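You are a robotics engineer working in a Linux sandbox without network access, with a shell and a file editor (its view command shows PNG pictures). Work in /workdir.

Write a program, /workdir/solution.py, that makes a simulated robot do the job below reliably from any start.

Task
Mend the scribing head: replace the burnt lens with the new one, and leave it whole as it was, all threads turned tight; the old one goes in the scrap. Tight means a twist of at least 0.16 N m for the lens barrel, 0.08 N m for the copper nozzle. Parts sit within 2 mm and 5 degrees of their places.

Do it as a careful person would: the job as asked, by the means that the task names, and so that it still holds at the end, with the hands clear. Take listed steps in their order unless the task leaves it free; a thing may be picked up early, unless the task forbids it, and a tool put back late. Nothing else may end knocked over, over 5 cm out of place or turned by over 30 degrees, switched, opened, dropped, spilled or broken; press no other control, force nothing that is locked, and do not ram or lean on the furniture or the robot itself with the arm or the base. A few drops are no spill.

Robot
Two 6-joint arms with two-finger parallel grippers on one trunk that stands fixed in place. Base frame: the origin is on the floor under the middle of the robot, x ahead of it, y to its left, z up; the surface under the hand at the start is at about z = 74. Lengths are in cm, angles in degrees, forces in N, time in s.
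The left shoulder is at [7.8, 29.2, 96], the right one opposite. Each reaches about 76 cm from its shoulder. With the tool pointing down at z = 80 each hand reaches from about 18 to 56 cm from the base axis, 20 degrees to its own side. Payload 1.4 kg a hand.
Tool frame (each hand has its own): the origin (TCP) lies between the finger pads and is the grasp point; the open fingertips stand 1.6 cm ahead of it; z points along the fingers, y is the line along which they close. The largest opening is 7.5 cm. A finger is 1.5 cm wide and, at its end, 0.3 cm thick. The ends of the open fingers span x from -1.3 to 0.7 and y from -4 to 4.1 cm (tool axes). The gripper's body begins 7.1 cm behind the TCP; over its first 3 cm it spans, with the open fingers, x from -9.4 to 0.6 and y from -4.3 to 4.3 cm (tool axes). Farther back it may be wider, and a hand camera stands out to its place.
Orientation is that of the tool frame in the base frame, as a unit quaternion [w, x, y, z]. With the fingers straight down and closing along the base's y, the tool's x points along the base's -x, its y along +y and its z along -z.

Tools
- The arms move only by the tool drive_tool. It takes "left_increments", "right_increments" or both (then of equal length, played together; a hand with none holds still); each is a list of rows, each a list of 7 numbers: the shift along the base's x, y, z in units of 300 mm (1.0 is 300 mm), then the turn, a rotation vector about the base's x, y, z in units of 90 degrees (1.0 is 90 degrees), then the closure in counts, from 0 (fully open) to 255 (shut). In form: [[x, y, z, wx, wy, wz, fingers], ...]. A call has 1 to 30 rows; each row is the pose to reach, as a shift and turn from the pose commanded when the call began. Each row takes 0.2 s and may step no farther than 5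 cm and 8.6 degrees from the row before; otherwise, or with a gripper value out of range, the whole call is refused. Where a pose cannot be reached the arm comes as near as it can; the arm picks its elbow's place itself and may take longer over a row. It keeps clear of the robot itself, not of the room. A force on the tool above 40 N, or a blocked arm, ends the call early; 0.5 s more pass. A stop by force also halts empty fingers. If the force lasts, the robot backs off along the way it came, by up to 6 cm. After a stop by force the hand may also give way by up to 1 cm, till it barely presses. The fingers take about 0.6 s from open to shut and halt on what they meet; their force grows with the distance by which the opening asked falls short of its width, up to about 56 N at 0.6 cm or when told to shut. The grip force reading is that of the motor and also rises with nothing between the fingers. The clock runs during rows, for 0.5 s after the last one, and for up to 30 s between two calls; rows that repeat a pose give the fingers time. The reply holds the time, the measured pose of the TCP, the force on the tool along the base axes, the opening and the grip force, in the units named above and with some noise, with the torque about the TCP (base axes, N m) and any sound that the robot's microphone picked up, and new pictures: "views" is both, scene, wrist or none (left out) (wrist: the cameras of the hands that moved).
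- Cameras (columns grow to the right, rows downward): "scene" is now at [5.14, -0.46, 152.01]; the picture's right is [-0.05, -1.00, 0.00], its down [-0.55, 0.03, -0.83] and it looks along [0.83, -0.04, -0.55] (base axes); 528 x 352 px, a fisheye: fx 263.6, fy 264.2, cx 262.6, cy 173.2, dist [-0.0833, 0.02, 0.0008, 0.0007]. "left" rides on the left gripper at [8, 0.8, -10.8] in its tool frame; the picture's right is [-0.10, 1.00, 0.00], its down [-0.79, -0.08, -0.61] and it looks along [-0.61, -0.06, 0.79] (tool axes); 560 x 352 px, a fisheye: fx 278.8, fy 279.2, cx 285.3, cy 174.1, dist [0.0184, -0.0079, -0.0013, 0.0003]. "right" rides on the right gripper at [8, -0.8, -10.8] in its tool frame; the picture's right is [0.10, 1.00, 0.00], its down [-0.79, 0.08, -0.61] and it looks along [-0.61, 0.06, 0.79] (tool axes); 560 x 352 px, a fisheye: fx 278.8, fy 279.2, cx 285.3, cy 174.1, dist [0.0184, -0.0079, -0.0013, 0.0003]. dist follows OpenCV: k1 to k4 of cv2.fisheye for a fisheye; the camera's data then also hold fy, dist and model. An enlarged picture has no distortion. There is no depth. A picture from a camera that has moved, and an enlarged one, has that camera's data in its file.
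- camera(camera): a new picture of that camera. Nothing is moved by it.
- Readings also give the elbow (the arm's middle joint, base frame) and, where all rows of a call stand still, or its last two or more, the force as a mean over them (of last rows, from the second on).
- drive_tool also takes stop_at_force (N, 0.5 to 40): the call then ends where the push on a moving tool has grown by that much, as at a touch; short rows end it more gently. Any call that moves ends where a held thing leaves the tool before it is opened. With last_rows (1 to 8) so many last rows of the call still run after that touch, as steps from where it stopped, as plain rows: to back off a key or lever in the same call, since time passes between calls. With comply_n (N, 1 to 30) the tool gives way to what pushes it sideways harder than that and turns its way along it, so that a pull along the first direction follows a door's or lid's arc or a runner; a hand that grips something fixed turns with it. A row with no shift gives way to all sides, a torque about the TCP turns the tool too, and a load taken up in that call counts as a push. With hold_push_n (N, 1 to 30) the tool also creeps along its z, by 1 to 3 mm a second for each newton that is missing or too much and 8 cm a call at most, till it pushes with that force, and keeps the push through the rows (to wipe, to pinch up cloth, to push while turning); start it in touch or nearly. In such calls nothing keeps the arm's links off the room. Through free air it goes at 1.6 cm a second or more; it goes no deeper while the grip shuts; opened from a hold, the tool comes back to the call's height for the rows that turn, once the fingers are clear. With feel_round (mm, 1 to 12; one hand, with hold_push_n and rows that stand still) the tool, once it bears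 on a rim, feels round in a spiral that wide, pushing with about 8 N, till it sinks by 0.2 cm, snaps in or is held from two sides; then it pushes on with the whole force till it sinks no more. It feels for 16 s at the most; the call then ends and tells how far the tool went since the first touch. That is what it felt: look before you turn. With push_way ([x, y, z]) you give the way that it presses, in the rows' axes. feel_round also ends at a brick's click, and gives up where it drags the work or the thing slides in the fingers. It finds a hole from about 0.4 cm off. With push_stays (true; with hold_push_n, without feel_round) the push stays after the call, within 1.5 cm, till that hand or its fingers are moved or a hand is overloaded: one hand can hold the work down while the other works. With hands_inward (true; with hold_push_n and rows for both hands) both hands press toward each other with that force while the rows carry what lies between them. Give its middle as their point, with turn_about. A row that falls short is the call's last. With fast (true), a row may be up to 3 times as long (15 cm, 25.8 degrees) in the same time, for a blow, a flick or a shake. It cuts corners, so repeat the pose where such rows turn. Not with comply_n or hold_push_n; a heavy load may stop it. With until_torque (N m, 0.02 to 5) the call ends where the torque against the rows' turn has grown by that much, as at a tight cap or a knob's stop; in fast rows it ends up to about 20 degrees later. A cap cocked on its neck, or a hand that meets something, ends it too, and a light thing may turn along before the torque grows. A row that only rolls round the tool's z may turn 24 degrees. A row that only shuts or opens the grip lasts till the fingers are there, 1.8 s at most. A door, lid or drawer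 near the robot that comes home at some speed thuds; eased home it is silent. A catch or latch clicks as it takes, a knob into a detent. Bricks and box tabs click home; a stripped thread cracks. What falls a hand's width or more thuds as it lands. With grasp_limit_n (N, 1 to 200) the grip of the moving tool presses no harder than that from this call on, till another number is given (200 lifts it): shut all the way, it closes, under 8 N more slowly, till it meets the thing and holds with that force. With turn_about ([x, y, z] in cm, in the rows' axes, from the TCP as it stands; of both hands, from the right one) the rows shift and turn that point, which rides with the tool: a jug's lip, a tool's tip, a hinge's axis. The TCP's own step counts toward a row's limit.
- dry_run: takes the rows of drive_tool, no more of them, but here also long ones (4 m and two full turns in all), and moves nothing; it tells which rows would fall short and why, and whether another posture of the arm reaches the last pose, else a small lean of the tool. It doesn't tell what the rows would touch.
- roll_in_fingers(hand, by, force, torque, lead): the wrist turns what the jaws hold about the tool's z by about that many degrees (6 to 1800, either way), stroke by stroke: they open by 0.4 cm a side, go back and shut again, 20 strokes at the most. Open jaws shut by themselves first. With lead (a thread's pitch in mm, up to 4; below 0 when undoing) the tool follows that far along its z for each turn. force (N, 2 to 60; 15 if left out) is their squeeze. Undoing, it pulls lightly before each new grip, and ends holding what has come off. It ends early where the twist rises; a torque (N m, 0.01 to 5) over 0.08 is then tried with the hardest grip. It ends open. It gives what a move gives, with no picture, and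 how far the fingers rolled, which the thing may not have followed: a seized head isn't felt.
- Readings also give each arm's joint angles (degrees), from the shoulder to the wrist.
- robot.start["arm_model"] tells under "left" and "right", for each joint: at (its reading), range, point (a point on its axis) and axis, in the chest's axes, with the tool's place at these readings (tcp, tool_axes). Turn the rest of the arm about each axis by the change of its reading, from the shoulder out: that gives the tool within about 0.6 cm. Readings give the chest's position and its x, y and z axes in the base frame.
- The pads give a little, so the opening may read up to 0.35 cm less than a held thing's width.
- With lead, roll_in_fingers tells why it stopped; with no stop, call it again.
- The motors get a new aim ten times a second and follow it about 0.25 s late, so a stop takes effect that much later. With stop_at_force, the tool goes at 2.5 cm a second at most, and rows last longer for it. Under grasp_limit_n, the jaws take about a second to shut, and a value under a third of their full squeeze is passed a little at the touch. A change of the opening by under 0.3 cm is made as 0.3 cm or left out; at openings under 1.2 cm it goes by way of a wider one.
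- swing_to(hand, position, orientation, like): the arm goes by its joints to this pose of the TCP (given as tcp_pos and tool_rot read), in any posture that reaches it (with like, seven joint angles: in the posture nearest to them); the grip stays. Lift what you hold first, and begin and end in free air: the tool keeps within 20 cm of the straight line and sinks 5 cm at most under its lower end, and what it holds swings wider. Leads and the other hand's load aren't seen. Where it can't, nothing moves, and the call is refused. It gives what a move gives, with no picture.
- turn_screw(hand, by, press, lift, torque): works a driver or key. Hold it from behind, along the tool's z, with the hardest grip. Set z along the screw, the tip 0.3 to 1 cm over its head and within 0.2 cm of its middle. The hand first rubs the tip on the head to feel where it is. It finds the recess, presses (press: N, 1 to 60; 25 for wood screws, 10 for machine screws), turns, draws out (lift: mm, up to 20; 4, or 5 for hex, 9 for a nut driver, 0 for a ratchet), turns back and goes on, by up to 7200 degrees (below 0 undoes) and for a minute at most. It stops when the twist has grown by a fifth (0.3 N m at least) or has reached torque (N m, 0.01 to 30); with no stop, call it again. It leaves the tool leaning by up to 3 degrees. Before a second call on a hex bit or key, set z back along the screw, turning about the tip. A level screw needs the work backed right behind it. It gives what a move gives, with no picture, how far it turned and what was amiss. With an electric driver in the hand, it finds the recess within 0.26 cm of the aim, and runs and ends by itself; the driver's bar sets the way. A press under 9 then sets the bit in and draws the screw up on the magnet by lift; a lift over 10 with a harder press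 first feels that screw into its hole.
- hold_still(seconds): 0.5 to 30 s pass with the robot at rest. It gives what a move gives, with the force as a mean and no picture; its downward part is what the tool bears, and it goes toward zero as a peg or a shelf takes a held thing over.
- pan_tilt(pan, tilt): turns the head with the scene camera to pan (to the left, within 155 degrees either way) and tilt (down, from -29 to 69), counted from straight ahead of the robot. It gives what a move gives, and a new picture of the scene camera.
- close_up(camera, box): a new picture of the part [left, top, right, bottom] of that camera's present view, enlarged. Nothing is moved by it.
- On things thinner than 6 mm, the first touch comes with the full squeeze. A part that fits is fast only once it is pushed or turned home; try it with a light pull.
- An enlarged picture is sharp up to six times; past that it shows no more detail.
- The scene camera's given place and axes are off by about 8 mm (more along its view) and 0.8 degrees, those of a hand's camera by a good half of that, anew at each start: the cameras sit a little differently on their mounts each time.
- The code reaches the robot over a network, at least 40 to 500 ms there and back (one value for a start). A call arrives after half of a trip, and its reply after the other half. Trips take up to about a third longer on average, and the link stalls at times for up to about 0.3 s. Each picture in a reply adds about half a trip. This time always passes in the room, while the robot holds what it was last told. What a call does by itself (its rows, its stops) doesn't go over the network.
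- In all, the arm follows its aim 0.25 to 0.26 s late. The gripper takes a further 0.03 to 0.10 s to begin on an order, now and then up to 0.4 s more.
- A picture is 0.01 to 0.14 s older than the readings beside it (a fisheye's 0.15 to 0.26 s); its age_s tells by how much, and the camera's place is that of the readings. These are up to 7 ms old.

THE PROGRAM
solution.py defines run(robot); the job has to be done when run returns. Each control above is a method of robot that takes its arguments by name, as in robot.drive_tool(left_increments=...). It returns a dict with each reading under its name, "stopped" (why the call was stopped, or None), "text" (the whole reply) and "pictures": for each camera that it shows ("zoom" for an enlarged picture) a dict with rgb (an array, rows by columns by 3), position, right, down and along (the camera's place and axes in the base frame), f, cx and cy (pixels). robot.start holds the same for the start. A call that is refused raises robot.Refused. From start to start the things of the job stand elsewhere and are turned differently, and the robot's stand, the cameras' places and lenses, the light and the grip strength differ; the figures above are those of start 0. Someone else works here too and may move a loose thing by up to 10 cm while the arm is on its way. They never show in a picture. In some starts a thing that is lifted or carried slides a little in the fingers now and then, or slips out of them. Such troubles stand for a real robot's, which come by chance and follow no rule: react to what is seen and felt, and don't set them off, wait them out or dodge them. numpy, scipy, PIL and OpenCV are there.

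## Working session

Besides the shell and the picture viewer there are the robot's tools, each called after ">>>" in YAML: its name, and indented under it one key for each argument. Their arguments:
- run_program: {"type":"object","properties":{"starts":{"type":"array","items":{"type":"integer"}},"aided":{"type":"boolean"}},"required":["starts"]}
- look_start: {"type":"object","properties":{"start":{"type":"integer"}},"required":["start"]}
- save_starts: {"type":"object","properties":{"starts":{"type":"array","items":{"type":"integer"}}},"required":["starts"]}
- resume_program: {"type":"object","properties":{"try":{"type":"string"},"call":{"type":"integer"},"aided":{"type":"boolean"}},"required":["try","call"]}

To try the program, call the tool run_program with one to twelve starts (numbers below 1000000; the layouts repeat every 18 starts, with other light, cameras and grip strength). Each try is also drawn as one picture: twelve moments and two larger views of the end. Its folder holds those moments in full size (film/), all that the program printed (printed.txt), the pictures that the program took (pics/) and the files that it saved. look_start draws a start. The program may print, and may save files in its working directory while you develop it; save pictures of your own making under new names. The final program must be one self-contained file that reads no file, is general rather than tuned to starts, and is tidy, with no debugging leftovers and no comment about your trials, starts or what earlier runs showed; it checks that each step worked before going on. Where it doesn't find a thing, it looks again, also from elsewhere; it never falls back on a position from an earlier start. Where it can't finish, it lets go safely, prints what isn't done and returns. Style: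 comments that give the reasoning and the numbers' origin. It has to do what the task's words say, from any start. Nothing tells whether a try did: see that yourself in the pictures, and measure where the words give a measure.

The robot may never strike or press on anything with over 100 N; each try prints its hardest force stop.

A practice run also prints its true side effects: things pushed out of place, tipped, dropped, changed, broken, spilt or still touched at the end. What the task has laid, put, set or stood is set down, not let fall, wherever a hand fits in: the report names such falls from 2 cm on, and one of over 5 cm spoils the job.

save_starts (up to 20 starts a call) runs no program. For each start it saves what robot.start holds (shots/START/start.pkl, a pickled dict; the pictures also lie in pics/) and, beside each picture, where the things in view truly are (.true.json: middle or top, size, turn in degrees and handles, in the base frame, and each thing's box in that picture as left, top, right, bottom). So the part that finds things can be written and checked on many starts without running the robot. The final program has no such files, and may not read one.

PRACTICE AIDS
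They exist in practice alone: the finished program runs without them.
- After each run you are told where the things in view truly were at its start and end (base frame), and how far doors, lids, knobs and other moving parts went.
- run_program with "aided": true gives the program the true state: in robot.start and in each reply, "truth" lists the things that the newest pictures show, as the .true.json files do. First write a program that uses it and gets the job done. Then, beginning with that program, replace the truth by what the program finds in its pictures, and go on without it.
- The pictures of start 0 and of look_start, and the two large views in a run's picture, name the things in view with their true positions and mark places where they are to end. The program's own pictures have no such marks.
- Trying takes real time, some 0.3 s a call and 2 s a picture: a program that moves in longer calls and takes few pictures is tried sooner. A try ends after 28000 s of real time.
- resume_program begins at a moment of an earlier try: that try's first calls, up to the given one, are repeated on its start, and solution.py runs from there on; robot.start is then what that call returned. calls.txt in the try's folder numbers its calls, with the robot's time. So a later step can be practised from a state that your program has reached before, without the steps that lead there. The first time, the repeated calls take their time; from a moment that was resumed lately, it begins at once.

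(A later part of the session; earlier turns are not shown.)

```bash
cd /workdir; cat src/d_arm.py src/e_bench.py src/f_plan.py
```

```text
# ---------------------------------------------------------------- the arms

JOINTS = [0, 1, 3, 4, 5, 6]     # of the seven angles in the readings, the third never moves
OPEN, TIP = 7.5, 1.6            # widest opening, and the fingertips ahead of the TCP


# A finger's silhouette in its camera: up the pad's far edge, over the tip and down the finger's back.
# Tool frame, with y counted from the pad's face; triangulated from pictures at several openings.
FINGER = np.array([(-5.03, 0.23, -3.41), (-1.81, -0.01, 0.12), (-0.49, -0.02, 1.56), (0.5, -0.02, 1.6),
                   (0.55, 0.26, 1.7), (0.66, 0.73, -1.2), (0.77, 2.23, -4.97)])


def finger_solids(opening):
    """The two fingers, and the slide that they run on, in the tool frame."""
    tip = np.vstack([FINGER[1:6], [(-2.9, 0.05, -1.2), (0.66, 0, -1.2)]])
    root = np.array([*tip[-3:], (0.8, 2.9, -6.7), (0.8, 0.3, -6.7), (-7.5, 0.3, -6.7)])
    fingers = [(shape + [0, opening / 2, 0]) * [1, side, 1] for side in (1, -1) for shape in (tip, root)]
    return [*fingers, cuboid(pose([-4.3, 0, 0]), 5.1, 6.0, -9.0, -6.5)]


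def finger_outline(view, T, opening):
    edges = []
    for side in (1, -1):
        corners = (FINGER + [0, opening / 2, 0]) * [1, side, 1]
        outward = [(0, -side, 0)] * 3 + [(1, 0, 1)] + [(0, side, 0)] * 2
        for start, end, out, count in zip(corners, corners[1:], outward, (10, 8, 8, 5, 14, 16)):
            points = start + np.linspace(0.15, 0.85, count)[:, None] * (end - start)
            edges.append(edge("dark", points, unit(end - start), out))
    return unhidden(view, placed(T, edges), [])


class Arm:
    """One arm. Its readings are off by degrees, so it carries a model of that error, which every sight of
    the head improves. All poses that go in and out are true ones by that model."""

    # Doubt about each joint's reading: a fixed offset, a drift over 60 degrees of travel, and the sag
    # under the arm's weight (degrees per N m); then about the camera's turn on its mount.
    DOUBT = np.r_[0.7, 2.0, 2.5, 2.5, 2.0, 3.5, [0.4] * 6, 0.01, 0.15, 0.3, 1.0, 1.0, 0.01, [0.45] * 3]

    def __init__(self, robot, side):
        self.robot, self.side = robot, side
        start = robot.start
        model, chest = start["arm_model"][side], pose(start["chest position"], np.array(start["chest axes"]).T)
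        self.zero = np.array(model["at"])[JOINTS]
        self.limits = np.array(model["range"])[JOINTS]
        self.points = apply(chest, np.array(model["point"])[JOINTS])
        self.axes = unit(np.array(model["axis"])[JOINTS] @ chest[:3, :3].T)
        self.tool = chest @ pose(model["tcp"], Rotation.from_matrix(np.array(model["tool_axes"]).T).as_matrix())
        self.shoulder = self.points[0]
        self.errors = np.zeros(len(self.DOUBT))
        self.sightings = []
        self.take(start)
        self.command = self.read
        self.closure = 0
        self.load = None
        self.mount = inv(self.read) @ View(start["pictures"][side]).given    # the camera as the robot places it
        self.mount_error = np.zeros(3)

    # -- kinematics

    def chain(self, angles):
        """For rows of joint angles: the tool's poses, and each joint's point and axis."""
        angles = np.atleast_2d(angles)
        R, t = np.tile(np.eye(3), (len(angles), 1, 1)), np.zeros((len(angles), 3))
        points, axes = [], []
        for point, axis, angle in zip(self.points, self.axes, (angles - self.zero).T):
            points.append(R @ point + t)
            axes.append(R @ axis)
            R = R @ rot(angle[:, None] * axis)
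            t = points[-1] - R @ point
        T = np.tile(np.eye(4), (len(angles), 1, 1))
        T[:, :3, :3], T[:, :3, 3] = R, t
        return T @ self.tool, np.stack(points, 1), np.stack(axes, 1)

    def misreading(self, angles, errors):
        """True minus read joint angles."""
        T, points, axes = self.chain(angles)
        # Rough link masses (kg) suffice: the sag per N m is fitted.
        links = [(1.4, points[:, 1:3].mean(1)), (1.0, points[:, 2:4].mean(1)), (0.45, points[:, 3:5].mean(1)),
                 (0.4, points[:, 5]), (0.7, (T @ [-4, 0, -8, 1])[:, :3])]
        weight = np.stack([sum(mass * 0.098 * (np.cross(UP, centre - points[:, j]) * axes[:, j]).sum(1)
                               for mass, centre in links[max(0, j - 1):]) for j in range(6)], 1)
        usual = np.array([0, 30, 90, 60, 90, 0]), np.array([0, 8, 5, 0, 0, 0])     # a working posture, its torques
        return errors[:6] + errors[6:12] * (angles - usual[0]) / 60 + errors[12:18] * (weight - usual[1])

    def correction(self, angles, errors):
        """What takes a read pose to the true one."""
        angles = np.atleast_2d(angles)
        return self.chain(angles + self.misreading(angles, errors))[0] @ np.linalg.inv(self.chain(angles)[0])

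    def solve(self, poses):
        """The joint readings at which the tool truly has these poses, and their room to the joints' ends."""
        poses = np.array(poses).reshape(-1, 4, 4)
        way = poses[:, :3, 3] - 16 * poses[:, :3, 2] - 4 * poses[:, :3, 0] - self.shoulder      # to the wrist
        bearing = np.degrees(np.arctan2(way[:, 1], way[:, 0]))
        angles = np.tile([0.0, 30, 80, 60, 90, 0], (len(poses), 1))
        heading = np.degrees(np.arctan2(-poses[:, 0, 1], poses[:, 1, 1]))
        angles[:, [0, 5]] = np.c_[bearing, wrap(bearing - heading)] * self.axes[0, 2]       # the arms mirror each other
        for _ in range(14):
            T, points, axes = self.chain(angles)
            # A radian of turn counts as much as 20 cm of way.
            turn = np.radians(rotvec(poses[:, :3, :3] @ T[:, :3, :3].transpose(0, 2, 1)))
            miss = np.c_[poses[:, :3, 3] - T[:, :3, 3], 20 * turn]
            J = np.concatenate([np.cross(axes, T[:, None, :3, 3] - points), 20 * axes], 2)
            step = np.degrees(np.linalg.solve(J @ J.transpose(0, 2, 1) + 0.5 * np.eye(6), J @ miss[..., None])[..., 0])
            angles = angles + step * np.minimum(1, 25 / np.maximum(np.abs(step).max(1, keepdims=True), 1e-9))
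        angles = angles - self.misreading(angles - self.misreading(angles, self.errors), self.errors)
        # The elbow is kept 12 degrees short of straight, where the arm would lose a direction.
        ends = self.limits + np.outer([0, 0, 1, 0, 0, 0], [22, 0])
        room = np.minimum(angles - ends[:, 0], ends[:, 1] - angles).min(1)
        return angles, np.where(np.linalg.norm(miss, axis=1) < 0.02, room, -90)

    # -- readings

    def take(self, reply):
        side = self.side
        w, x, y, z = reply[side + "_tool_rot"]
        self.read = pose(reply[side + "_tcp_pos"], Rotation.from_quat([x, y, z, w]).as_matrix())
        self.angles = np.array(reply[side + "_joint angles"])[JOINTS]
        self.opening = reply[side + "_opening"]
        self.force = np.array(reply.get(side + "_mean force", reply[side + "_contact_force"]))
        self.moment = np.array(reply[side + "_moment"])
        self.reply = reply

    @property
    def T(self):
        return self.correction(self.angles, self.errors)[0] @ self.read

    @property
    def aim(self):
        """Where the hand is told to be."""
        return self.correction(self.angles, self.errors)[0] @ self.command

    @property
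    def lag(self):
        return gap(self.read, self.command)

    def bearing(self, point):
        return float(np.degrees(np.arctan2(*(np.asarray(point)[:2] - self.shoulder[:2])[::-1])))

    def distance(self, point):
        return norm(np.asarray(point)[:2] - self.shoulder[:2])

    # -- moving

    def send(self, rows, **options):
        """Command these poses, as the robot reads them. Returns why it stopped early, if it did."""
        for first in range(0, len(rows), 30):
            chunk = rows[first:first + 30]
            increments = [[*map(float, gap(T, self.command) / [30, 30, 30, 90, 90, 90]), self.closure] for T in chunk]
            self.take(self.robot.drive_tool(**{self.side + "_increments": increments}, views="none", **options))
            stopped = self.reply["stopped"]
            # After a stop, or a row that fell short, the robot commands the place where the hand has got to.
            self.command = self.read if stopped or "out of reach" in self.reply["text"] else chunk[-1]
            load = self.load
            if load and self.opening < load.width - 0.8:
                self.load = None
                raise Slip(f"the {load.name} slipped out of the fingers")
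            if load and "left the tool" in (stopped or ""):
                raise Slip(f"some of the {load.name} slipped out of the fingers")
            if stopped:
                return stopped
        return None

    def follow(self, poses, rest=1, **options):
        """Go through these poses and stay `rest` rows at the last."""
        angles, room = self.solve(poses)
        if room.min() < 0:
            raise Trouble(f"a pose is out of the {self.side} arm's reach")
        poses = list(self.chain(angles)[0])
        limits = (14.0, 25.0) if options.get("fast") else (4.8, 8.5)
        rows = [T for A, B in zip([self.command] + poses, poses) for T in line(A, B, *limits)]
        return self.send(rows + rows[-1:] * rest, **options)

    def move(self, goal, step=1.0, **options):
        return self.follow(line(self.aim, goal, step), **options)

    def settle(self, goal, tolerance):
        """Move, and make up for what the hand falls short. The servos make up for about half by themselves."""
        for attempt in range(3):
            miss = gap(goal, self.T)
            if norm(miss[:3]) < tolerance:
                break
            self.move(nudge(self.aim, 0.6 * miss) if attempt else goal)

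    def open_to(self, width):
        self.load = None
        closure = int(round(255 * (1 - width / OPEN)))
        if closure != self.closure:
            self.closure = closure
            self.send([self.command] * 3)

    def squeeze(self, force, width):
        """Shut the fingers. Whether they have met something this wide; the pads give up to 0.35 cm."""
        self.closure = 255
        for _ in range(2):      # the gripper is sometimes late
            self.send([self.command] * 4, grasp_limit_n=force)
            if self.opening < width + 0.15:
                break
        return width - 0.45 < self.opening < width + 0.15

    # -- seeing

    def locate(self, view):
        """Put a view of this hand's camera where the camera truly is."""
        view.mount = pose(self.mount_error) @ inv(self.read) @ view.given
        view.T = self.T @ pose(R=rot(self.errors[18:])) @ view.mount
        view.covers = [apply(self.T, solid) for solid in finger_solids(self.opening)]
        return view

    def find_fingers(self):
        """The camera sits up to 1.3 cm from its given place. The fingers in its picture tell where."""
        def outline(view, T):
            return finger_outline(view, T, self.opening)

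        view = self.look(apply(self.T, np.vstack([(FINGER[1:6] + [0, self.opening / 2, 0]) * [1, s, 1] for s in (1, -1)])), 35)
        depths = [pose(unit(self.T[:3, 3] - view.eye) * d) @ self.T for d in np.arange(-1.5, 1.6, 0.3)]
        fit = refine(view, outline, search(view, outline, depths, 1.2), [1, 1, 1, 0.3, 0.3, 0.3], 0.25, self.T)
        if fit.share > 0.6:
            self.mount_error -= apply(inv(self.T), fit.T[:3, 3])
        return fit.share > 0.6

    def learn(self, view, fit, stand):
        """Take in a sight of the head, which stands level on the bench, and fit the error model anew. Sights
        with the same `stand` show it at the same place. Returns the head's pose."""
        _, points, axes = self.chain(self.angles)
        # Play in the joints, about 0.12 degrees each, is what the model can't follow.
        play = np.c_[np.radians(np.cross(axes[0], fit.T[:3, 3] - points[0])), axes[0]]
        doubt = fit.doubt + 0.12 ** 2 * play.T @ play + np.diag(np.square([0.01] * 3 + [0.1] * 3))
        self.sightings.append((self.angles, self.read, view.mount @ inv(view.T) @ fit.T,
                               np.linalg.cholesky(np.linalg.inv(doubt)).T, stand))
        angles, read, seen, weights, stands = map(np.array, zip(*self.sightings))

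        def misses(errors, trust):
            heads = self.correction(angles, errors) @ read @ pose(R=rot(errors[18:])) @ seen
            result = np.zeros((len(heads), 6))
            for each in np.unique(stands):
                rows = np.flatnonzero(stands == each)
                level = standing(heads[rows[-1], :2, 3], yaw_of(heads[rows[-1]]))
                miss = np.c_[heads[rows, :3, 3] - level[:3, 3], rotvec(heads[rows, :3, :3] @ level[:3, :3].T)]
                W = weights[rows] * trust[rows, None, None]
                miss, free = (W @ miss[..., None]).ravel(), W[:, :, [0, 1, 5]].reshape(-1, 3)
                result[rows] = (miss - free @ np.linalg.lstsq(free, miss, rcond=None)[0]).reshape(-1, 6)
            return result.ravel()

        trust = np.ones(len(angles))
        for _ in range(3):
            miss = misses(self.errors, trust)
            J = np.stack([(misses(self.errors + 0.01 * step, trust) - miss) / 0.01 for step in np.diag(self.DOUBT)], 1)
            step = np.linalg.solve(J.T @ J + np.eye(len(self.DOUBT)), -J.T @ miss - self.errors / self.DOUBT)
            self.errors = self.errors + step * self.DOUBT
            # A sight that disagrees with the rest, as of a head that was tipped or pushed, loses its say.
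            trust = 1 / np.sqrt(1 + np.square((miss + J @ step).reshape(-1, 6) / trust[:, None]).sum(1) / 16)
        self.trust = trust
        before = view.T
        self.locate(view)
        return view.T @ inv(before) @ fit.T

    def look(self, points, border=8):
        """An enlarged picture that holds these points."""
        wide = View(self.robot.start["pictures"][self.side])
        wide.T = self.T @ pose(self.mount_error) @ self.mount
        return self.locate(enlarge(self.robot, self.side, wide, points, border))

    def glance(self):
        return self.locate(View(self.robot.camera(camera=self.side)["pictures"][self.side]))


def enlarge(robot, camera, wide, points, border):
    uv = np.clip(wide.pix(points), 0, wide.size)
    # A box under a sixth of the picture's width shows no more detail.
    half = np.clip(np.ptp(uv, axis=0).max() / 2 + border, wide.size[0] / 12, wide.size[1] / 2)
    middle = np.clip((uv.min(0) + uv.max(0)) / 2, half, wide.size - half)
    box = [int(v) for v in (*(middle - half), *(middle + half))]
    return View(robot.close_up(camera=camera, box=box)["pictures"]["zoom"])


# ---------------------------------------------------------------- the bench

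class Bench:
    """What the scene camera shows of the bench itself: where it is bare, and where the leaflet stands."""

    CELL, CORNER, SHAPE = 0.5, np.array([10.0, -65.0]), (160, 260)      # a map of all that the arms reach
    LEAFLET = np.array([14.5, 21.0, 28.7])      # a tilted A3 sheet: how far it leans back, half its width, its height

    def __init__(self, view, head):
        self.shift = np.zeros(2)        # from the scene camera's idea of a place to the arm's
        cells = np.moveaxis(np.indices(self.SHAPE), 0, -1) * self.CELL + self.CORNER
        uv = view.pix(np.c_[cells.reshape(-1, 2), np.full(cells[..., 0].size, BENCH)]).reshape(cells.shape)
        top = cv2.remap(cv2.GaussianBlur(view.image, (0, 0), 0.6), np.float32(uv), None, cv2.INTER_LINEAR)
        around = np.abs(np.linalg.norm(cells - head.T[:2, 3], axis=-1) - 8) < 2
        top = top / np.median(top[around], axis=0)
        light = top.mean(-1)
        tint = np.ptp(cv2.GaussianBlur(top / light[..., None], (0, 0), 1.5), axis=-1)
        self.leaflet = self.find_leaflet(top[..., 0], (tint < 0.08) & (light > 0.65) & (light < 1.2), head)
        # Bare bench has the tint of the grey round the head and no edges. The floor is much alike, but it
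        # is not joined to what lies beside or behind the head.
        even = (tint < 0.04) & (np.hypot(*np.gradient(light)) < 0.04) & (np.abs(light - 1) < 0.3)
        regions, _ = ndimage.label(ndimage.binary_opening(even, iterations=3))
        behind = (cells - head.T[:2, 3]) @ (head.T[:2, 3] if self.leaflet is None else self.leaflet[:2, 0]) > 0
        bare = np.isin(regions, regions[around & behind]) & (regions > 0)
        self.room = ndimage.distance_transform_edt(bare) * self.CELL

    def occupy(self, xy):
        """Something has turned up here."""
        cells = np.moveaxis(np.indices(self.SHAPE), 0, -1) * self.CELL + self.CORNER
        self.room = np.minimum(self.room, np.linalg.norm(cells + self.shift - xy, axis=-1) - 5)

    def at(self, image, xy):
        cells = (np.asarray(xy)[..., :2] - self.shift - self.CORNER) / self.CELL
        return ndimage.map_coordinates(np.float32(image), np.moveaxis(cells, -1, 0), order=1)

    def find_leaflet(self, light, grey, head):
        """Its foot is a long straight step from grey bench to cream paper, somewhere behind the head.
        The pose's x points behind it."""
        best, best_score = None, 0.15
        grid = np.moveaxis(np.mgrid[3:40:self.CELL, -55:55], 0, -1)
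        for yaw in range(-76, 77, 2):
            turn = rot(UP * yaw)[:2, :2]
            points = head.T[:2, 3] + grid @ turn.T
            step = self.at(light, points + 0.5 * turn[:, 0]) - self.at(light, points - 0.5 * turn[:, 0])
            step = np.clip(step, 0, 0.6) * (0.3 + 0.7 * self.at(grey, points - 2 * turn[:, 0]))
            score = ndimage.uniform_filter1d(step, int(2 * self.LEAFLET[1]), axis=1, mode="constant")
            if score.max() > best_score:
                best, best_score = standing(points.reshape(-1, 2)[score.argmax()], yaw), score.max()
        return best

    def in_leaflet(self, points):
        return apply(inv(self.leaflet), points - [*self.shift, 0])

    def printed(self, eye, point):
        """Whether the line of sight to this point runs into the leaflet: what seems to be there is a drawing."""
        if self.leaflet is None:
            return False
        return bool((self.leaflet_gap(np.linspace(eye, point, 200)) < 0.01).any())

    def leaflet_gap(self, points):
        """About how far these points are from the leaflet and the space under it."""
        if self.leaflet is None:
            return np.full(len(points), np.inf)
        (x, y, z), (back, half, height) = self.in_leaflet(points).T, self.LEAFLET
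        return np.max([(z * back - x * height) / np.hypot(back, height), np.abs(y) - half - 2, z - height], axis=0)


# ---------------------------------------------------------------- keeping clear

SHELF = np.array([17.3, 45.0, 86.3])    # the robot's own shelf as dry_run shows it: front, half width, top
HEADINGS = np.arange(-104, 105, 8)      # from the bearing of a place; the wrist rolls 118 degrees either way


def hand_cloud(opening, load=None):
    """Balls (x, y, z, radius) that fill the hand, the camera's line of sight and the load, in the tool frame."""
    points = np.vstack([(2 * solid[:, None] + solid).reshape(-1, 3) / 3 for solid in finger_solids(opening)])
    points = points[np.unique(np.round(points / 1.5), axis=0, return_index=True)[1]]
    if load:
        points = np.vstack([points, *load.solids(load.hold)])
    camera = [(8.9, 0, -12, 2.2), (4.5, 0, -13, 2), (6, 0, -8, 0.5), (4, 0, -5, 0.5)]
    return np.vstack([np.c_[points, np.zeros(len(points))], camera, [(-4.3, 0, z, 4.5) for z in (-13, -18, -23)]])


class Planner:
    """Finds poses and ways for one hand that are within reach and clear of these things."""

    def __init__(self, arm, bench, things, opening, load=None):
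        self.arm, self.bench, self.things, self.cloud = arm, bench, things, hand_cloud(opening, load)

    def clearance(self, poses):
        poses = np.array(poses)
        points = (self.cloud[:, :3] @ poses[:, :3, :3].transpose(0, 2, 1) + poses[:, None, :3, 3]).reshape(-1, 3)
        # The fingertips have to come close to the bench, so it counts as 1.5 cm farther off. The leaflet counts
        # as that much nearer, since only the scene camera has placed it. The post is the arm's own root.
        gaps = [points[:, 2] - BENCH + 1.5, self.bench.leaflet_gap(points) - 1.5, box_gap(points, SHELF),
                post_gap(points - self.arm.shoulder, 7, -30, 30), *(thing.distance(points) for thing in self.things)]
        return (np.min(gaps, axis=0).reshape(len(poses), -1) - self.cloud[:, 3]).min(1)

    def room(self, poses):
        """Degrees left to the joints' ends. The wrist's motors stand out by 7.5 cm, and a centimetre
        between them and the leaflet counts as 3 degrees."""
        angles, room = self.arm.solve(poses)
        wrist = self.arm.chain(angles)[1][:, 3:5].reshape(-1, 3)
        return np.minimum(room, 3 * (self.bench.leaflet_gap(wrist).reshape(-1, 2).min(1) - 7.5))

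    def costs(self, place, hold, back=0.0, rise=0.0):
        """For each heading, how awkward it is to have this hold on a part at `place`, to back off from
        there and to lift it. Returns the headings and their costs, infinite where it can't be done."""
        headings = self.arm.bearing(place[:3, 3]) + HEADINGS
        grips = np.array([held_at(place, hold, heading) for heading in headings])
        # A part on its side can be taken from two opposite headings only, and nothing from below.
        skew = np.abs(wrap(np.array([heading_of(T) for T in grips]) - headings))
        costs = np.where((skew < 15) & (grips[:, 2, 2] < -0.4), np.abs(HEADINGS) / 150 + skew / 10, np.inf)
        for measure, least, ample, weight in ((self.clearance, 0.4, 2, 2), (self.room, 3, 15, 1 / 8)):
            left = np.isfinite(costs)
            if left.any():
                value = measure([*grips[left], *backed(grips[left], back), *lifted(grips[left], rise)]).reshape(3, -1).min(0)
                costs[left] += np.where(value > least, weight * np.maximum(0, ample - value), np.inf)
        return headings, costs

    def best(self, *arguments):
        headings, costs = self.costs(*arguments)
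        return costs.min(), headings[costs.argmin()]

    def swing(self, A, B, step):
        """A straight way on which the hand turns about the vertical in the sense that its wrist allows."""
        def heading(T):
            bearing = self.arm.bearing(T[:3, 3])
            return bearing + wrap(heading_of(T) - bearing)

        turn = heading(B) - heading(A)
        rest = gap(pose(B[:3, 3], rot(-UP * turn) @ B[:3, :3]), A)
        count = int(np.ceil(max(1, norm(rest[:3]) / step, (abs(turn) + norm(rest[3:])) / 8)))
        return [nudge(nudge(A, rest * share), np.r_[0, 0, 0, UP * turn * share]) for share in np.arange(1, count + 1) / count]

    def route(self, goal, step):
        """Poses from where the hand is to the goal: straight, or else the shortest of many ways by two corners."""
        start = self.arm.aim
        need = min(1.5, *self.clearance([start, goal])) - 0.15

        def passable(poses):
            return self.clearance(poses).min() > need and self.room(poses).min() > 0.5

        straight = self.swing(start, goal, step)
        if passable(straight):
            return straight
        asides = [np.zeros(3)] + [radius * rot(UP * angle)[:, 0] for radius in (5, 11) for angle in range(0, 360, 45)]
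        ways = []
        for rise in (0, 2.5, 5, 8, 11, 15):
            corners = []
            for end in (start, goal):
                level = min(start[2, 3], goal[2, 3]) + rise
                options = [pose(aside) @ lifted(end, max(0, level - end[2, 3])) for aside in asides]
                legs = [nudge(end, gap(corner, end) * share) for corner in options for share in (0.25, 0.5, 0.75, 1)]
                good = (self.clearance(legs) > need) & (self.room(legs) > 0.5)
                corners.append([corner for corner, free in zip(options, good.reshape(-1, 4).all(1)) if free])
            for A, B in itertools.product(*corners):
                places = np.array([start, A, B, goal])[:, :3, 3]
                ways.append((np.linalg.norm(np.diff(places, axis=0), axis=1).sum(), A, B))
        for _, A, B in sorted(ways, key=lambda way: way[0]):
            if passable(self.swing(A, B, 3)):
                # The hand trails its command by a row or so: a pause at the corners keeps it from cutting them.
                return [*line(start, A, step), A, *self.swing(A, B, step), B, *line(B, goal, step)]
        raise Trouble("no clear way for the hand")
```

```bash
cd /workdir; cat src/g_place.py src/i_wrench.py
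```

```text
# ---------------------------------------------------------------- finding things and going to them

SEEN = 0.6      # the share of its outline that shows a thing: look-alikes and chance get to about 0.5


class Workplace:
    """The two arms, the things that stand on the bench, and the means to see and reach them."""

    def __init__(self, robot):
        self.robot = robot
        self.arms = [Arm(robot, side) for side in ("left", "right")]
        self.calibrated = None  # the arm by whose idea the things' places are given
        self.things = []        # those on the bench whose place is known
        self.head = self.tray = None
        self.bench = self.overview = None
        self.fallen = False     # whether parts may lie in any attitude

    # -- moving

    @property
    def idle(self):
        return self.arms[self.arm is self.arms[0]]

    def use(self, arm):
        """Go on with this arm. Each has its own errors, and so its own idea of where things are."""
        if arm is not self.arm:
            self.stand_back()
            self.arm = arm
            self.calibrate(self.head)

    def planner(self, opening, but=(), load=None):
        return Planner(self.arm, self.bench, [thing for thing in self.things if thing not in but], opening, load)

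    def travel(self, goal):
        arm = self.arm
        stopped = arm.follow(self.planner(arm.opening, load=arm.load).route(goal, 2.0 if arm.load else 3.0))
        if stopped:
            raise Trouble(f"the hand was {stopped}")

    def withdraw(self):
        """Open the fingers and take them straight up, over the height of the whole head."""
        arm = self.arm
        arm.open_to(min(OPEN, max(arm.opening, Barrel.width) + 1.2))
        way = line(arm.aim, lifted(arm.aim, max(0, BENCH + 17.5 - arm.aim[2, 3])))
        way = list(itertools.compress(way, np.minimum.accumulate(arm.solve(way)[1]) > 0.5))
        if way:
            arm.follow(way)

    def stand_back(self, inward=0):
        """Take the hand up and out to its side, where it hides nothing from the scene camera."""
        arm = self.arm
        side = np.sign(arm.shoulder[1])
        goal = tool_pose([*(arm.shoulder + 24 * rot(UP * 20 * side)[:, 0])[:2], 101], (20 - inward) * side)
        if self.bench:
            self.travel(goal)
        else:
            arm.move(goal, 4)

    def face(self, head, lean=15, side=0.5):
        """Bring the camera before the head. `side`, from 0 to 1, chooses among the headings within reach."""
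        for hold in (holding(17, lean, 7), holding(15, lean + 12, 9), holding(13, lean + 24, 11)):
            headings, costs = self.planner(OPEN).costs(head.T, hold)
            if (costs < 3).any():
                heading = np.percentile(headings[costs < 3], 10 + 80 * side, method="nearest")
                return self.travel(held_at(head.T, hold, heading))
        raise Trouble("the head is out of reach")

    # -- looking

    def look(self, *things, margin=0.3):
        """An enlarged picture of these things from the hand."""
        if self.arm.load:
            self.arm.load.T = self.arm.T @ self.arm.load.hold
        points = np.vstack([solid for thing in things for solid in thing.solids(thing.T)])
        return self.arm.look(np.vstack([points + margin * step for step in (*np.eye(3), *-np.eye(3))]))

    def shaded(self, view, thing):
        """The view with all that stands before this thing as covers."""
        def distance(thing):
            return norm(apply(thing.T, UP * thing.height) - view.eye)

        others = [other for other in (*self.things, self.arm.load) if other and other is not self.tray
                  and not other.holds(thing) and distance(other) < distance(thing)]
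        return view.covered([solid for other in others for solid in other.solids(other.T)])

    def fit(self, view, thing, reach, slack=STANDING, yaws=(0,)):
        """Fit a thing within `reach` of its pose, and keep the new pose if it is there."""
        view = self.shaded(view, thing)
        guess = thing.guess(view, thing.T, reach, yaws)
        if thing.toppled and thing is not self.arm.load:
            fit = refine(view, thing.visible, guess, TOPPLED, 0.4)
            if reach > 2:       # a clear view from above: another attitude may turn out to suit it much better
                fit.score += 5
                fit = weigh_rivals(view, thing, fit)
        else:
            prior = thing.T if slack is FREE else standing(guess[:2, 3], yaw_of(guess), thing.floor)
            fit = refine(view, thing.visible, guess, slack, 0.3, prior)
        there = fit.share > SEEN and thing.genuine(view, fit.T)
        if there:
            thing.T = fit.T
        return there

    def see(self, thing, reach):
        yaws = (0, -6, 6, -12, 12) if len(thing.yaws) > 1 else (0,)
        return self.fit(self.look(thing, margin=reach), thing, reach, yaws=yaws)

    def spot(self, view, thing, near):
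        """Seek a thing all over a view, and list it among the bench's things if it is found."""
        others = [other for other in self.things if other is not thing]
        from_hand = view.eye[2] < BENCH + 55
        thing.toppled, fits = self.fallen and thing not in (self.head, self.tray), []
        for mark in marks(view, thing):
            # From afar a drawing is not to be told from a part that stands before it.
            end = mark if from_hand else view.onto(view.pix(mark), BENCH)[0]
            if (near is not None and norm((mark - near)[:2]) > 35) or (self.bench and self.bench.printed(view.eye, end)):
                continue
            if thing.toppled and from_hand:
                # In one attitude or another, a ring would pass for the collar or the nozzle.
                if any(other.distance(np.linspace(view.eye, mark, 100)).min() < -0.5 for other in others):
                    continue
                close = self.arm.look(cuboid(pose(mark), *[thing.height / 2 + 2.5] * 2, 0, 0))
                fit = fit_fallen(close, thing, mark)
                # Hidden edges are left out there, so what counts is that enough are found, and not on a known thing.
                if fit.share > 0.68 and fit.score > 30:
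                    centre = apply(fit.T, UP * thing.height / 2)
                    if all(other.distance(centre) > 0.1 for other in others) and not self.bench.printed(view.eye, centre):
                        fits.append(fit)
            elif all(other is self.tray or norm((mark - other.centre)[:2]) > 2.5 for other in others):
                fit = fit_standing(view, thing, mark)
                fits += [fit] * (fit.share > thing.sure)
        if fits:
            thing.T, thing.floor = max(fits, key=lambda fit: fit.share).T, BENCH
            self.things = [*others, thing]
        return bool(fits)

    def scan(self, views, things, near=None):
        """Seek these things in these views. Of piles that have a ring in common, the first to be found
        counts. Whether none is left to be found."""
        wanted = list(things)
        for view in views:
            for thing in things:
                if thing in wanted and self.spot(view, thing, near):
                    wanted = [other for other in wanted if not thing.holds(other)]
            if not wanted:
                return True
        return False

    def scene_views(self):
        """Enlarged, overlapping pictures of the bench from the scene camera, the middle ones first."""
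        for y in (-21, 21, -60, 60):
            view = enlarge(self.robot, "scene", self.overview, cuboid(standing((46, y)), 28, 32, 0, 0), 0)
            view.T = pose([*self.bench.shift, 0]) @ view.T if self.bench else view.T
            view.covers = [cuboid(pose([SHELF[0] - 6, 0, 0]), 5, SHELF[1], SHELF[2] - 1, SHELF[2] - 1)]
            yield view

    def views_round(self, point):
        """From the empty hand, on up to three sides of a point."""
        hold = holding(17, 5, 8)
        headings, costs = self.planner(self.arm.opening).costs(standing(point), hold)
        headings = headings[np.isfinite(costs)]
        for heading in np.unique(np.percentile(headings, [50, 10, 90], method="nearest")) if len(headings) else ():
            self.travel(held_at(standing(point), hold, heading))
            yield self.arm.glance()

    def all_views(self, near):
        """From where the hand is, from round the point where a thing was lost, from the scene camera,
        and from round each known thing. A hand that is carrying something stays where it is."""
        yield self.arm.glance()
        if self.arm.load:
            yield from self.scene_views()
            return
        if near is not None:
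            yield from self.views_round(near)
        self.stand_back()
        yield from self.scene_views()
        for thing in self.things:
            yield from self.views_round(thing.centre)

    def seek(self, thing):
        """The head or the tray is not where it was."""
        if not self.scan(self.all_views(thing.T[:3, 3]), [thing], thing.T[:3, 3]):
            raise Trouble(f"the {thing.name} is nowhere to be seen")

    def calibrate(self, head):
        """Look at the head from several sides, to learn by how much this arm's readings are off."""
        arm, before = self.arm, head.T
        arm.open_to(OPEN)
        first = stand = 100 * len(arm.sightings)
        wanted = [(15, 0.5), (15, 1), (15, 0), (0, 0.5)]        # lean and side
        for _ in range(8):
            self.face(head, *wanted[0])
            if not arm.mount_error.any():
                arm.find_fingers()
            # At first the camera may point 6 degrees off and lie 2 cm beside its place.
            reach = 2.0 if len(wanted) < 4 else 4.5
            view = self.look(head, margin=reach / 2)
            guess = head.guess(view, head.T, reach, range(-8, 9, 4))
            fit = refine(view, head.visible, guess, [2, 2, 2, 5, 5, 5], 0.4)
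            if fit.share < 0.75:
                self.seek(head)
                stand += 1
                continue
            stand += int(len(wanted) < 3 and norm(fit.T[:2, 3] - head.T[:2, 3]) > 1)
            seen = arm.learn(view, fit, stand)
            head.T = standing(seen[:2, 3], yaw_of(seen))
            wanted.pop(0)
            if not wanted:
                break
        else:
            raise Trouble("the head can't be seen clearly from the hand")
        self.calibrated = arm
        # The scene camera errs alike for all things, unless it was the head that has been moved.
        shift = (head.T - before)[:2, 3]
        if stand == first and norm(shift) < 4:
            self.bench.shift += shift
            for thing in self.things:
                if thing is not head:
                    thing.T = pose([*shift, 0]) @ thing.T


# ---------------------------------------------------------------- threads

class Wrench:
    """The fingers round a thread of the head, turning it in strokes: `sense` is 1 to undo it, -1 to do it up.
    The head stands loose, so the hand presses it down: each newton lets it withstand about 0.04 N m more."""

    def __init__(self, handler, thread, sense):
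        self.handler, self.thread, self.sense = handler, thread, sense
        self.arm, self.head = handler.arm, handler.head
        self.ends = None        # the headings at which a stroke begins and ends
        self.middle = None      # one between them, at which the hand can back off
        self.stiffness = None   # N per cm, of the arm when it presses down here
        self.hold, self.heading = handler.reach_for(self.head, thread.height, thread.width, self.choose)

    def choose(self):
        """The hold that allows the longest stroke, and the heading at which to come down."""
        head, height = self.head, self.thread.height
        planner, best = self.handler.planner(self.thread.width + 1.6, but=[head]), None
        for lean in (15, 24, 32, 6):
            hold = holding(height, lean)
            headings, costs = planner.costs(head.T, hold)
            labels, count = ndimage.label(costs < 3)
            hovers = planner.costs(head.T, hold, self.handler.standoff(head, height))[1] < 3
            for label in range(1, count + 1):
                run, starts = headings[labels == label][::self.sense], headings[(labels == label) & hovers][::self.sense]
                if len(starts) and (best is None or len(run) > best[0] + 3):
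                    best, self.ends, self.middle = (len(run), hold, starts[0]), run[[0, -1]], starts[len(starts) // 2]
        if best is None:
            raise Trouble("the head is out of reach")
        return best[1:]

    @property
    def room(self):
        """Degrees left in this stroke."""
        return self.sense * (self.ends[1] - self.heading)

    def turn(self, heading, press=0.0, step=15, **options):
        """Turn the hand about the head's axis, pressing with so many newtons."""
        axis, start = lifted(self.head.T, -press / (self.stiffness or 20)), self.heading
        headings = np.linspace(start, heading, int(np.ceil(abs(heading - start) / step)) + 1)
        stopped = self.arm.follow([held_at(axis, self.hold, each) for each in headings], fast=step > 8, **options)
        self.heading = self.ends.mean() + wrap(heading_of(self.arm.T) - self.ends.mean()) if stopped else heading
        return stopped

    def stroke(self, angle, press, step=15, **options):
        """Turn the thread on by this angle, or as far as the stroke goes."""
        start = self.heading
        self.turn(np.clip(start + self.sense * angle, *sorted(self.ends)), press, step, **options)
        self.thread.undone += self.heading - start

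    def grip(self):
        if not self.arm.squeeze(56, self.thread.width):
            raise Trouble(f"the fingers did not shut on the {self.thread.name}")
        if self.stiffness is None:
            self.turn(self.heading, 12, rest=2)
            self.stiffness = np.clip(20 * self.arm.force[2] / 12, 10, 30)

    def release(self, heading):
        """Open, turn to this heading and centre the fingers anew. What the head has turned along, the thread has not."""
        head = self.head
        self.arm.open_to(self.thread.width + 1.6)
        self.turn(heading, step=20)
        view, yaw = self.handler.look(head), yaw_of(head.T)
        if not (self.handler.fit(view, head, 0.8, yaws=range(-15, 16, 5)) or self.handler.fit(view, head, 1.5, yaws=range(-90, 90, 5))):
            raise Trouble("the head can't be seen between the fingers")
        dragged = wrap(yaw_of(head.T) - yaw, 180)
        head.dragged += dragged
        self.thread.undone -= dragged
        self.arm.settle(held_at(head.T, self.hold, heading), 0.13)

    def twist(self):
        """Turn on in steps till the wrist twice reads the thread's torque; whether it does within this stroke."""
        torque, press = self.thread.torque, self.thread.press
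        self.turn(self.heading, press, rest=2)
        start, tight = self.heading, False
        while self.room > 1 and not tight:
            # The wrist winds up by 0.15 N m a degree, and a thread draws tight over some 15 degrees.
            loose = self.arm.moment[2] < 0.4 * torque and abs(self.heading - start) > 4
            self.stroke(7 if loose else torque / 0.3, press, 8)
            if self.arm.moment[2] > torque:
                self.turn(self.heading, press, rest=0)
                tight = self.arm.moment[2] > torque
        self.arm.send([self.arm.read])      # unwound, the hand does not spring aside as it opens
        return tight

    def leave(self):
        self.handler.let_go(self.head, self.thread.height, self.thread.width)
```

```bash
cd /workdir; cat src/h_hands.py
```

```text
# ---------------------------------------------------------------- gripping and carrying

LEANS = {15: 0.0, 24: 0.6, 6: 0.8, 32: 1.5, -6: 2.0, 39: 2.5, 45: 3.0}     # and their cost; at 15 the TCP is under the wrist
ANY_LEAN = {lean: abs(wrap(lean - 15)) / 40 for lean in np.arange(-180, 180, 7.5)}       # against a fallen part's axis
LIFT = 1.5              # parts are carried this far above what they come off


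class Handler(Workplace):
    """Takes parts from place to place. A goal is the head, the tray, or an arm: that stands for bare
    bench where this arm can take the part up again."""

    @staticmethod
    def standoff(thing, height):
        """How far the hand backs off from a grip at this height to have its fingertips clear of the thing."""
        return thing.height - height + 3.2

    def expect(self, thing, reach):
        """Look at a thing, and count it as lost if it is not there."""
        if not self.see(thing, reach):
            if thing is not self.head:
                self.things.remove(thing)
            raise Trouble(f"the {thing.name} is not where or as it was")

    @staticmethod
    def opening(thing, width):
        """How wide the fingers are as they come round a thing. Fallen parts mostly lie close to others."""
        return min(OPEN, width + (1.6 if thing.toppled else 2.6))

    def reach_for(self, thing, height, width, choose):
        """Bring the open fingers round a thing at this height, with the hold and heading that `choose`
        gives for its place. It is looked at from above and again between the fingers: it may have been moved."""
        arm, back = self.arm, self.standoff(thing, height)
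        arm.open_to(self.opening(thing, width))
        for _ in range(5):
            (hold, heading), planned = choose(), thing.T
            self.travel(backed(held_at(planned, hold, heading), back))
            self.expect(thing, 2.5)
            if apart(thing.T, planned) < (1.0 if thing.toppled else 2.5):
                grip, planned = held_at(thing.T, hold, heading), thing.T
                stopped = arm.follow(line(arm.aim, backed(grip, back)) + line(backed(grip, back), grip, 1.5))
                if not stopped and self.see(thing, 0.8) and apart(thing.T, planned) < 0.8:
                    arm.settle(held_at(thing.T, hold, heading), 0.13)
                    return hold, heading
                arm.move(backed(arm.aim, back), 2)
        raise Trouble(f"the fingers can't be brought round the {thing.name}")

    def let_go(self, thing, height, width):
        self.arm.open_to(min(OPEN, width + 1.8))
        self.arm.move(backed(self.arm.aim, self.standoff(thing, height)), 2)

    def see_load(self, view):
        """Measure how the part lies in the fingers now, since it may have slid."""
        part = self.arm.load
        if not (self.fit(view, part, 0.4, FREE) or self.fit(view, part, 1.5, FREE)):
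            return False
        part.hold = inv(self.arm.T) @ part.T
        return True

    # -- planning

    def places(self, part, goal):
        """Poses at which a part could be put, with their costs."""
        if goal is self.head:
            return [(0.0, goal.place(part))]
        if goal is self.tray:
            # 2 cm off its middle, the opening fingers still clear its walls.
            return [(0.2 * norm(xy), goal.T @ pose([*xy, TRAY_FLOOR])) for xy in itertools.product((-2, 0, 2), repeat=2)]
        # On bare bench, handy for the arms, and with room for the hand beside each other thing.
        xy = self.head.T[:2, 3] + np.mgrid[-28:29:2, -28:29:2].reshape(2, -1).T
        room = self.bench.at(self.bench.room, xy)
        costs = np.where(room > 3.2, 0.4 * np.maximum(0, 5.5 - room), np.inf)
        costs += 0.08 * np.linalg.norm(xy - self.head.T[:2, 3], axis=1)
        for arm in {self.arm, goal}:
            costs += 0.2 * np.maximum(0, np.abs(np.linalg.norm(xy - arm.shoulder[:2], axis=1) - 36) - 9)
        for thing in self.things:
            if thing is self.head or not thing.holds(part) or thing.seat(part) > 0:
                free = thing.distance(np.c_[xy, np.full(len(xy), BENCH + 0.5)]) > 4.5
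                # Beyond 50 cm from the shoulder the hand leans, and needs the room before the thing too.
                way = thing.centre[:2] - goal.shoulder[:2]
                spots = thing.centre[:2] - np.outer([0, 0.5, 1], unit(way) * max(0, norm(way) - 50))
                costs += np.where(free, 0.35 * np.maximum(0, 13 - np.linalg.norm(xy[:, None] - spots, axis=2).min(1)), np.inf)
        places = [(costs[i], standing(xy[i])) for i in np.argsort(costs)[:24:2] if np.isfinite(costs[i])]
        return places + self.halfway_places(part, places[::2]) if part.toppled and len(part.rings) < 2 else places

    def halfway_places(self, part, places):
        """One grip turns a part over by about a right angle. If that won't stand it up, it is first laid
        on its side, in such a way that the next grip will; at worst it is only moved to where there is room."""
        planner, back = self.planner(self.opening(part, part.width), but=[part]), self.standoff(part, part.grip_height)
        lying = pose(UP * part.width / 2, rot([0, 90, 0])) @ spin(0, -part.height / 2)
        options = {}
        for (index, (cost, place)), hold in itertools.product(enumerate(places), map(part.holding, (-45, 45, 60))):
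            cost += planner.best(place, part.eased(hold, place), back, LIFT)[0]
            for turn in range(0, 360, 45) if np.isfinite(cost) else ():
                total = 8 + cost + planner.best(place @ spin(turn) @ lying, hold, back, LIFT)[0]
                options[index, turn] = min(total, options.get((index, turn), np.inf))
        inverted = [(50 + cost, place @ spin(0, part.height) @ pose(R=rot([180, 0, 0]))) for cost, place in places if part.rings]
        return [(cost, places[index][1] @ spin(turn) @ lying) for (index, turn), cost in options.items()] + inverted

    def rise(self, part, goal):
        """From how high a part is lowered to its place."""
        return LIFT + (part.depth if goal is self.head else TRAY_H - TRAY_FLOOR if goal is self.tray else 0.5)

    def best_place(self, part, hold, goal, places=None):
        """The cost, pose and heading of the best way to put a part down with this hold."""
        planner, best = self.planner(part.width + 1.8, but=(part, goal)), (np.inf, None, None)
        back = self.standoff(part, part.grip_height)
        for cost, place in sorted(places or self.places(part, goal), key=lambda each: each[0]):
            if cost < best[0]:
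                more, heading = planner.best(place, part.eased(hold, place), back, self.rise(part, goal))
                best = (cost + more, place, heading) if cost + more < best[0] else best
        return best

    def owner(self, part):
        """The thing on the bench that a part belongs to."""
        return next(thing for thing in self.things if thing.holds(part))

    def best_grip(self, part, goal):
        """The cost, hold (on the thing that the part belongs to) and heading of the best grip on a part
        that also suits where it is to go."""
        owner, places = self.owner(part), self.places(part, goal)
        back = self.standoff(owner, owner.seat(part) + part.grip_height)
        planner, best = self.planner(self.opening(part, part.width), but=[owner]), (np.inf, None, None)
        for lean, cost in sorted((ANY_LEAN if part.toppled else LEANS).items(), key=lambda each: each[1]):
            hold = part.holding(lean) @ spin(0, -owner.seat(part))
            more, heading = planner.best(owner.T, hold, back, self.rise(part, owner))
            # From a flatter hand the camera can't line a part up with its seat.
            if cost + more < best[0] and (lean < 35 or goal is not self.head):
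                cost += more + self.best_place(part, part.holding(lean), goal, places)[0]
                best = (cost, hold, heading) if cost < best[0] else best
        return best

    def best_carry(self, part, goal):
        """The cost, arm and goal: with the arm at work if it can, else with the other; failing that, only as
        far as a handier place."""
        working = self.arm
        nearest = goal if goal in self.arms else min(self.arms, key=lambda arm: arm.distance(goal.T[:3, 3]))
        options = [(0, working, goal), (4, self.idle, goal)] + [(4, working, nearest), (8, self.idle, nearest)] * (nearest is not goal)
        best = (np.inf, working, goal)
        for cost, arm, target in options:
            if cost < best[0]:
                self.arm = arm      # on trial
                cost += self.best_grip(part, target)[0]
                best = (cost, arm, target) if cost < best[0] else best
        self.arm = working
        return best

    def nested(self, part, height):
        """Whether another ring lies on a part's axis at this height."""
        return any(other.distance(apply(part.T, UP * height)) < 0 for other in self.things
                   if isinstance(other, Pile) and other is not part)

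    # -- doing

    def pick(self, part, goal):
        """Take a part off the head, a pile or the bench."""
        arm, owner = self.arm, self.owner(part)

        def choose():
            cost, hold, heading = self.best_grip(part, goal)
            if np.isinf(cost):
                raise Trouble(f"the {part.name} is out of reach")
            return hold, heading

        self.reach_for(owner, owner.seat(part) + part.grip_height, part.width, choose)
        part.T = owner.T @ spin(0, owner.seat(part))
        if not arm.squeeze(part.grip_force, part.width):
            raise Trouble(f"the fingers did not shut on the {part.name}")
        start, rest = arm.aim, owner is self.head or owner.seat(part) > 0
        if rest:
            owner.give(part)
        else:
            self.things.remove(owner)
        arm.load, part.hold = part, inv(arm.T) @ part.T
        if rest:
            arm.move(lifted(start, 1.0), 0.4)
            if self.came_along(owner, part):
                arm.move(start, 0.4)
                owner.take(part)
                self.let_go(owner, owner.seat(part) + part.grip_height, part.width)
                if part is self.head.barrel:
                    self.head.thread.undone -= 360
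                raise Trouble(f"the {owner.name} came along with the {part.name}")
        elif part.toppled and self.nested(part, -0.5):
            start = pose(2 * SPIGOT * part.T[:3, 2]) @ start
            arm.move(start, 0.4)
        arm.move(lifted(start, self.rise(part, owner)), 0.8)

    def came_along(self, owner, part):
        """With a part lifted by a centimetre: whether what it stood on has risen with it."""
        view, before = self.look(owner, part), owner.T
        self.see_load(view)
        risen = self.fit(view, owner, 1.2, FREE) and owner.T[2, 3] > before[2, 3] + 0.5
        owner.T = before
        return risen

    def set_down(self, part, goal):
        """Stand the held part in the tray or on the bench."""
        arm = self.arm
        for _ in range(4):
            _, place, heading = self.best_place(part, part.hold, goal)
            if place is None:
                raise Trouble(f"there is no place to set the {part.name} down")
            self.travel(held_at(lifted(place, self.rise(part, goal)), part.eased(part.hold, place), heading))
            view = self.look(part, margin=2.5)
            self.see_load(view)
            if goal is self.tray:
                planned = goal.T
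                if not self.see(goal, 2.5):
                    self.seek(goal)
                elif norm((goal.T - planned)[:3, 3]) < 3:
                    place = goal.T @ inv(planned) @ place
                    break
            else:
                # Since the bench was mapped, something may have been moved to this very place.
                ground = apply(standing(place[:2, 3]), np.vstack([arc("dark", radius, 0.4, 16)[:, :3] for radius in (1, 2, 3)]))
                view = view.covered(part.solids(part.T))
                if sum(view.values(view.coloured(colour), ground).sum() for colour in HUES) < 5:
                    break
                self.bench.occupy(place[:2, 3])
        else:
            raise Trouble(f"no free place for the {part.name} is to be seen")
        # Down till it bears: the force reading's noise is 1.5 N. A tilted ring bears sooner, by 0.02 cm a degree.
        hold = part.eased(part.hold, place)
        level = lifted(place, 0.02 * angle_between(hold[:3, 2], part.hold[:3, 2]))
        for height in (0.7, -0.25, -0.55, -0.85):
            arm.move(held_at(lifted(level, height), hold, heading), 1.0 if height > 0 else 0.3, rest=1 + (height < 0))
            if arm.force[2] > 4 and height < 0:
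                break
        part.T, part.floor = place, BENCH + TRAY_FLOOR * (goal is self.tray)
        part.toppled = tilt_of(place) > 45
        self.things.append(part)
        self.let_go(part, part.grip_height, part.width)
        self.expect(part, 1.0)

    def see_head(self, view):
        return self.fit(view, self.head, 0.6) or self.fit(view, self.head, 2.5, yaws=range(-12, 13, 6))

    def off_seat(self, part):
        """Look at the held part over the head. Its shift from its seat, or None if either is not seen."""
        view = self.look(self.head, part)
        return (part.T - self.head.place(part))[:3, 3] if self.see_load(view) and self.see_head(view) else None

    def check_head(self, view):
        """Whether the head carries just what it is thought to. Notes whether the topmost part is askew."""
        head = self.head
        if not self.see_head(view):
            return False
        if head.top:
            # The base alone tells where the part belongs.
            self.fit(view.covered(head.top.solids(head.place(head.top))), head, 0.3)
            part = head.barrel or Pile(head.rings[-1:])
            part.T = head.place(part)
            if not self.fit(view, part, 0.6, FREE):
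                return False
            shift = (part.T - head.place(part))[:3, 3]
            head.askew = max(norm(shift[:2]), abs(shift[2])) > 0.25 or tilt_of(part.T) > 4
            return norm(shift) < 0.8
        return True

    def put_on(self, part):
        """Put the held part on the head: line it up just above by sight, lower it, and see that it sits."""
        arm, head = self.arm, self.head

        def above(height):
            return held_at(lifted(head.place(part), height), part.hold, heading)

        for _ in range(4):
            _, place, heading = self.best_place(part, part.hold, head)
            if place is None:
                raise Trouble("the head is out of reach")
            self.travel(above(self.rise(part, head)))
            if self.off_seat(part) is None:
                self.seek(head)
            elif norm((head.place(part) - place)[:3, 3]) < 3:
                break
        else:
            raise Trouble(f"the {part.name} and the head can't be seen together")
        for _ in range(4):
            arm.move(above(part.depth + 0.3), 0.6)
            for _ in range(4):
                off = self.off_seat(part)
                if off is None or norm(off[:2]) < 0.1:
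                    break
                arm.move(nudge(arm.aim, 0.7 * gap(above(part.depth + 0.3), arm.T)))
            start, drop = arm.aim, arm.T[2, 3] - above(0)[2, 3]
            for height in np.arange(part.depth - 0.7, 0.5, -2.2):
                arm.move(lifted(start, height - drop), 0.5)
                if arm.lag[2] > 0.4:
                    break
            else:
                arm.move(lifted(start, -0.2 - drop), 0.2, rest=2)
                off = self.off_seat(part)
                if off is not None and off[2] < 0.17 and norm(off[:2]) < 0.25:
                    break
            arm.move(start, 0.5)
        else:
            raise Trouble(f"the {part.name} won't go on to its seat")
        head.take(part)
        self.let_go(part, part.grip_height, part.width)
        if not self.check_head(self.look(head)) or head.askew:
            raise Trouble(f"the {part.name} does not seem to sit right")

    def make_room(self, part):
        """The hand can't get at a part: set aside the nearest thing that may be in its way."""
        owner = self.owner(part)
        for thing in sorted(self.things, key=lambda thing: norm(thing.centre - owner.centre)):
            if thing not in (self.head, self.tray, owner) and norm(thing.centre - owner.centre) < 18:
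                self.bench.occupy(thing.centre[:2])
                if np.isfinite(self.best_carry(thing, self.arm)[0]):
                    return self.carry(thing, self.arm)
        raise Trouble(f"the {part.name} is out of reach")

    def carry(self, part, goal):
        cost, arm, goal = self.best_carry(part, goal)
        if np.isinf(cost):
            return self.make_room(part)
        self.use(arm)
        self.pick(part, goal)
        if goal is self.head:
            self.put_on(part)
        else:
            self.set_down(part, goal)
```

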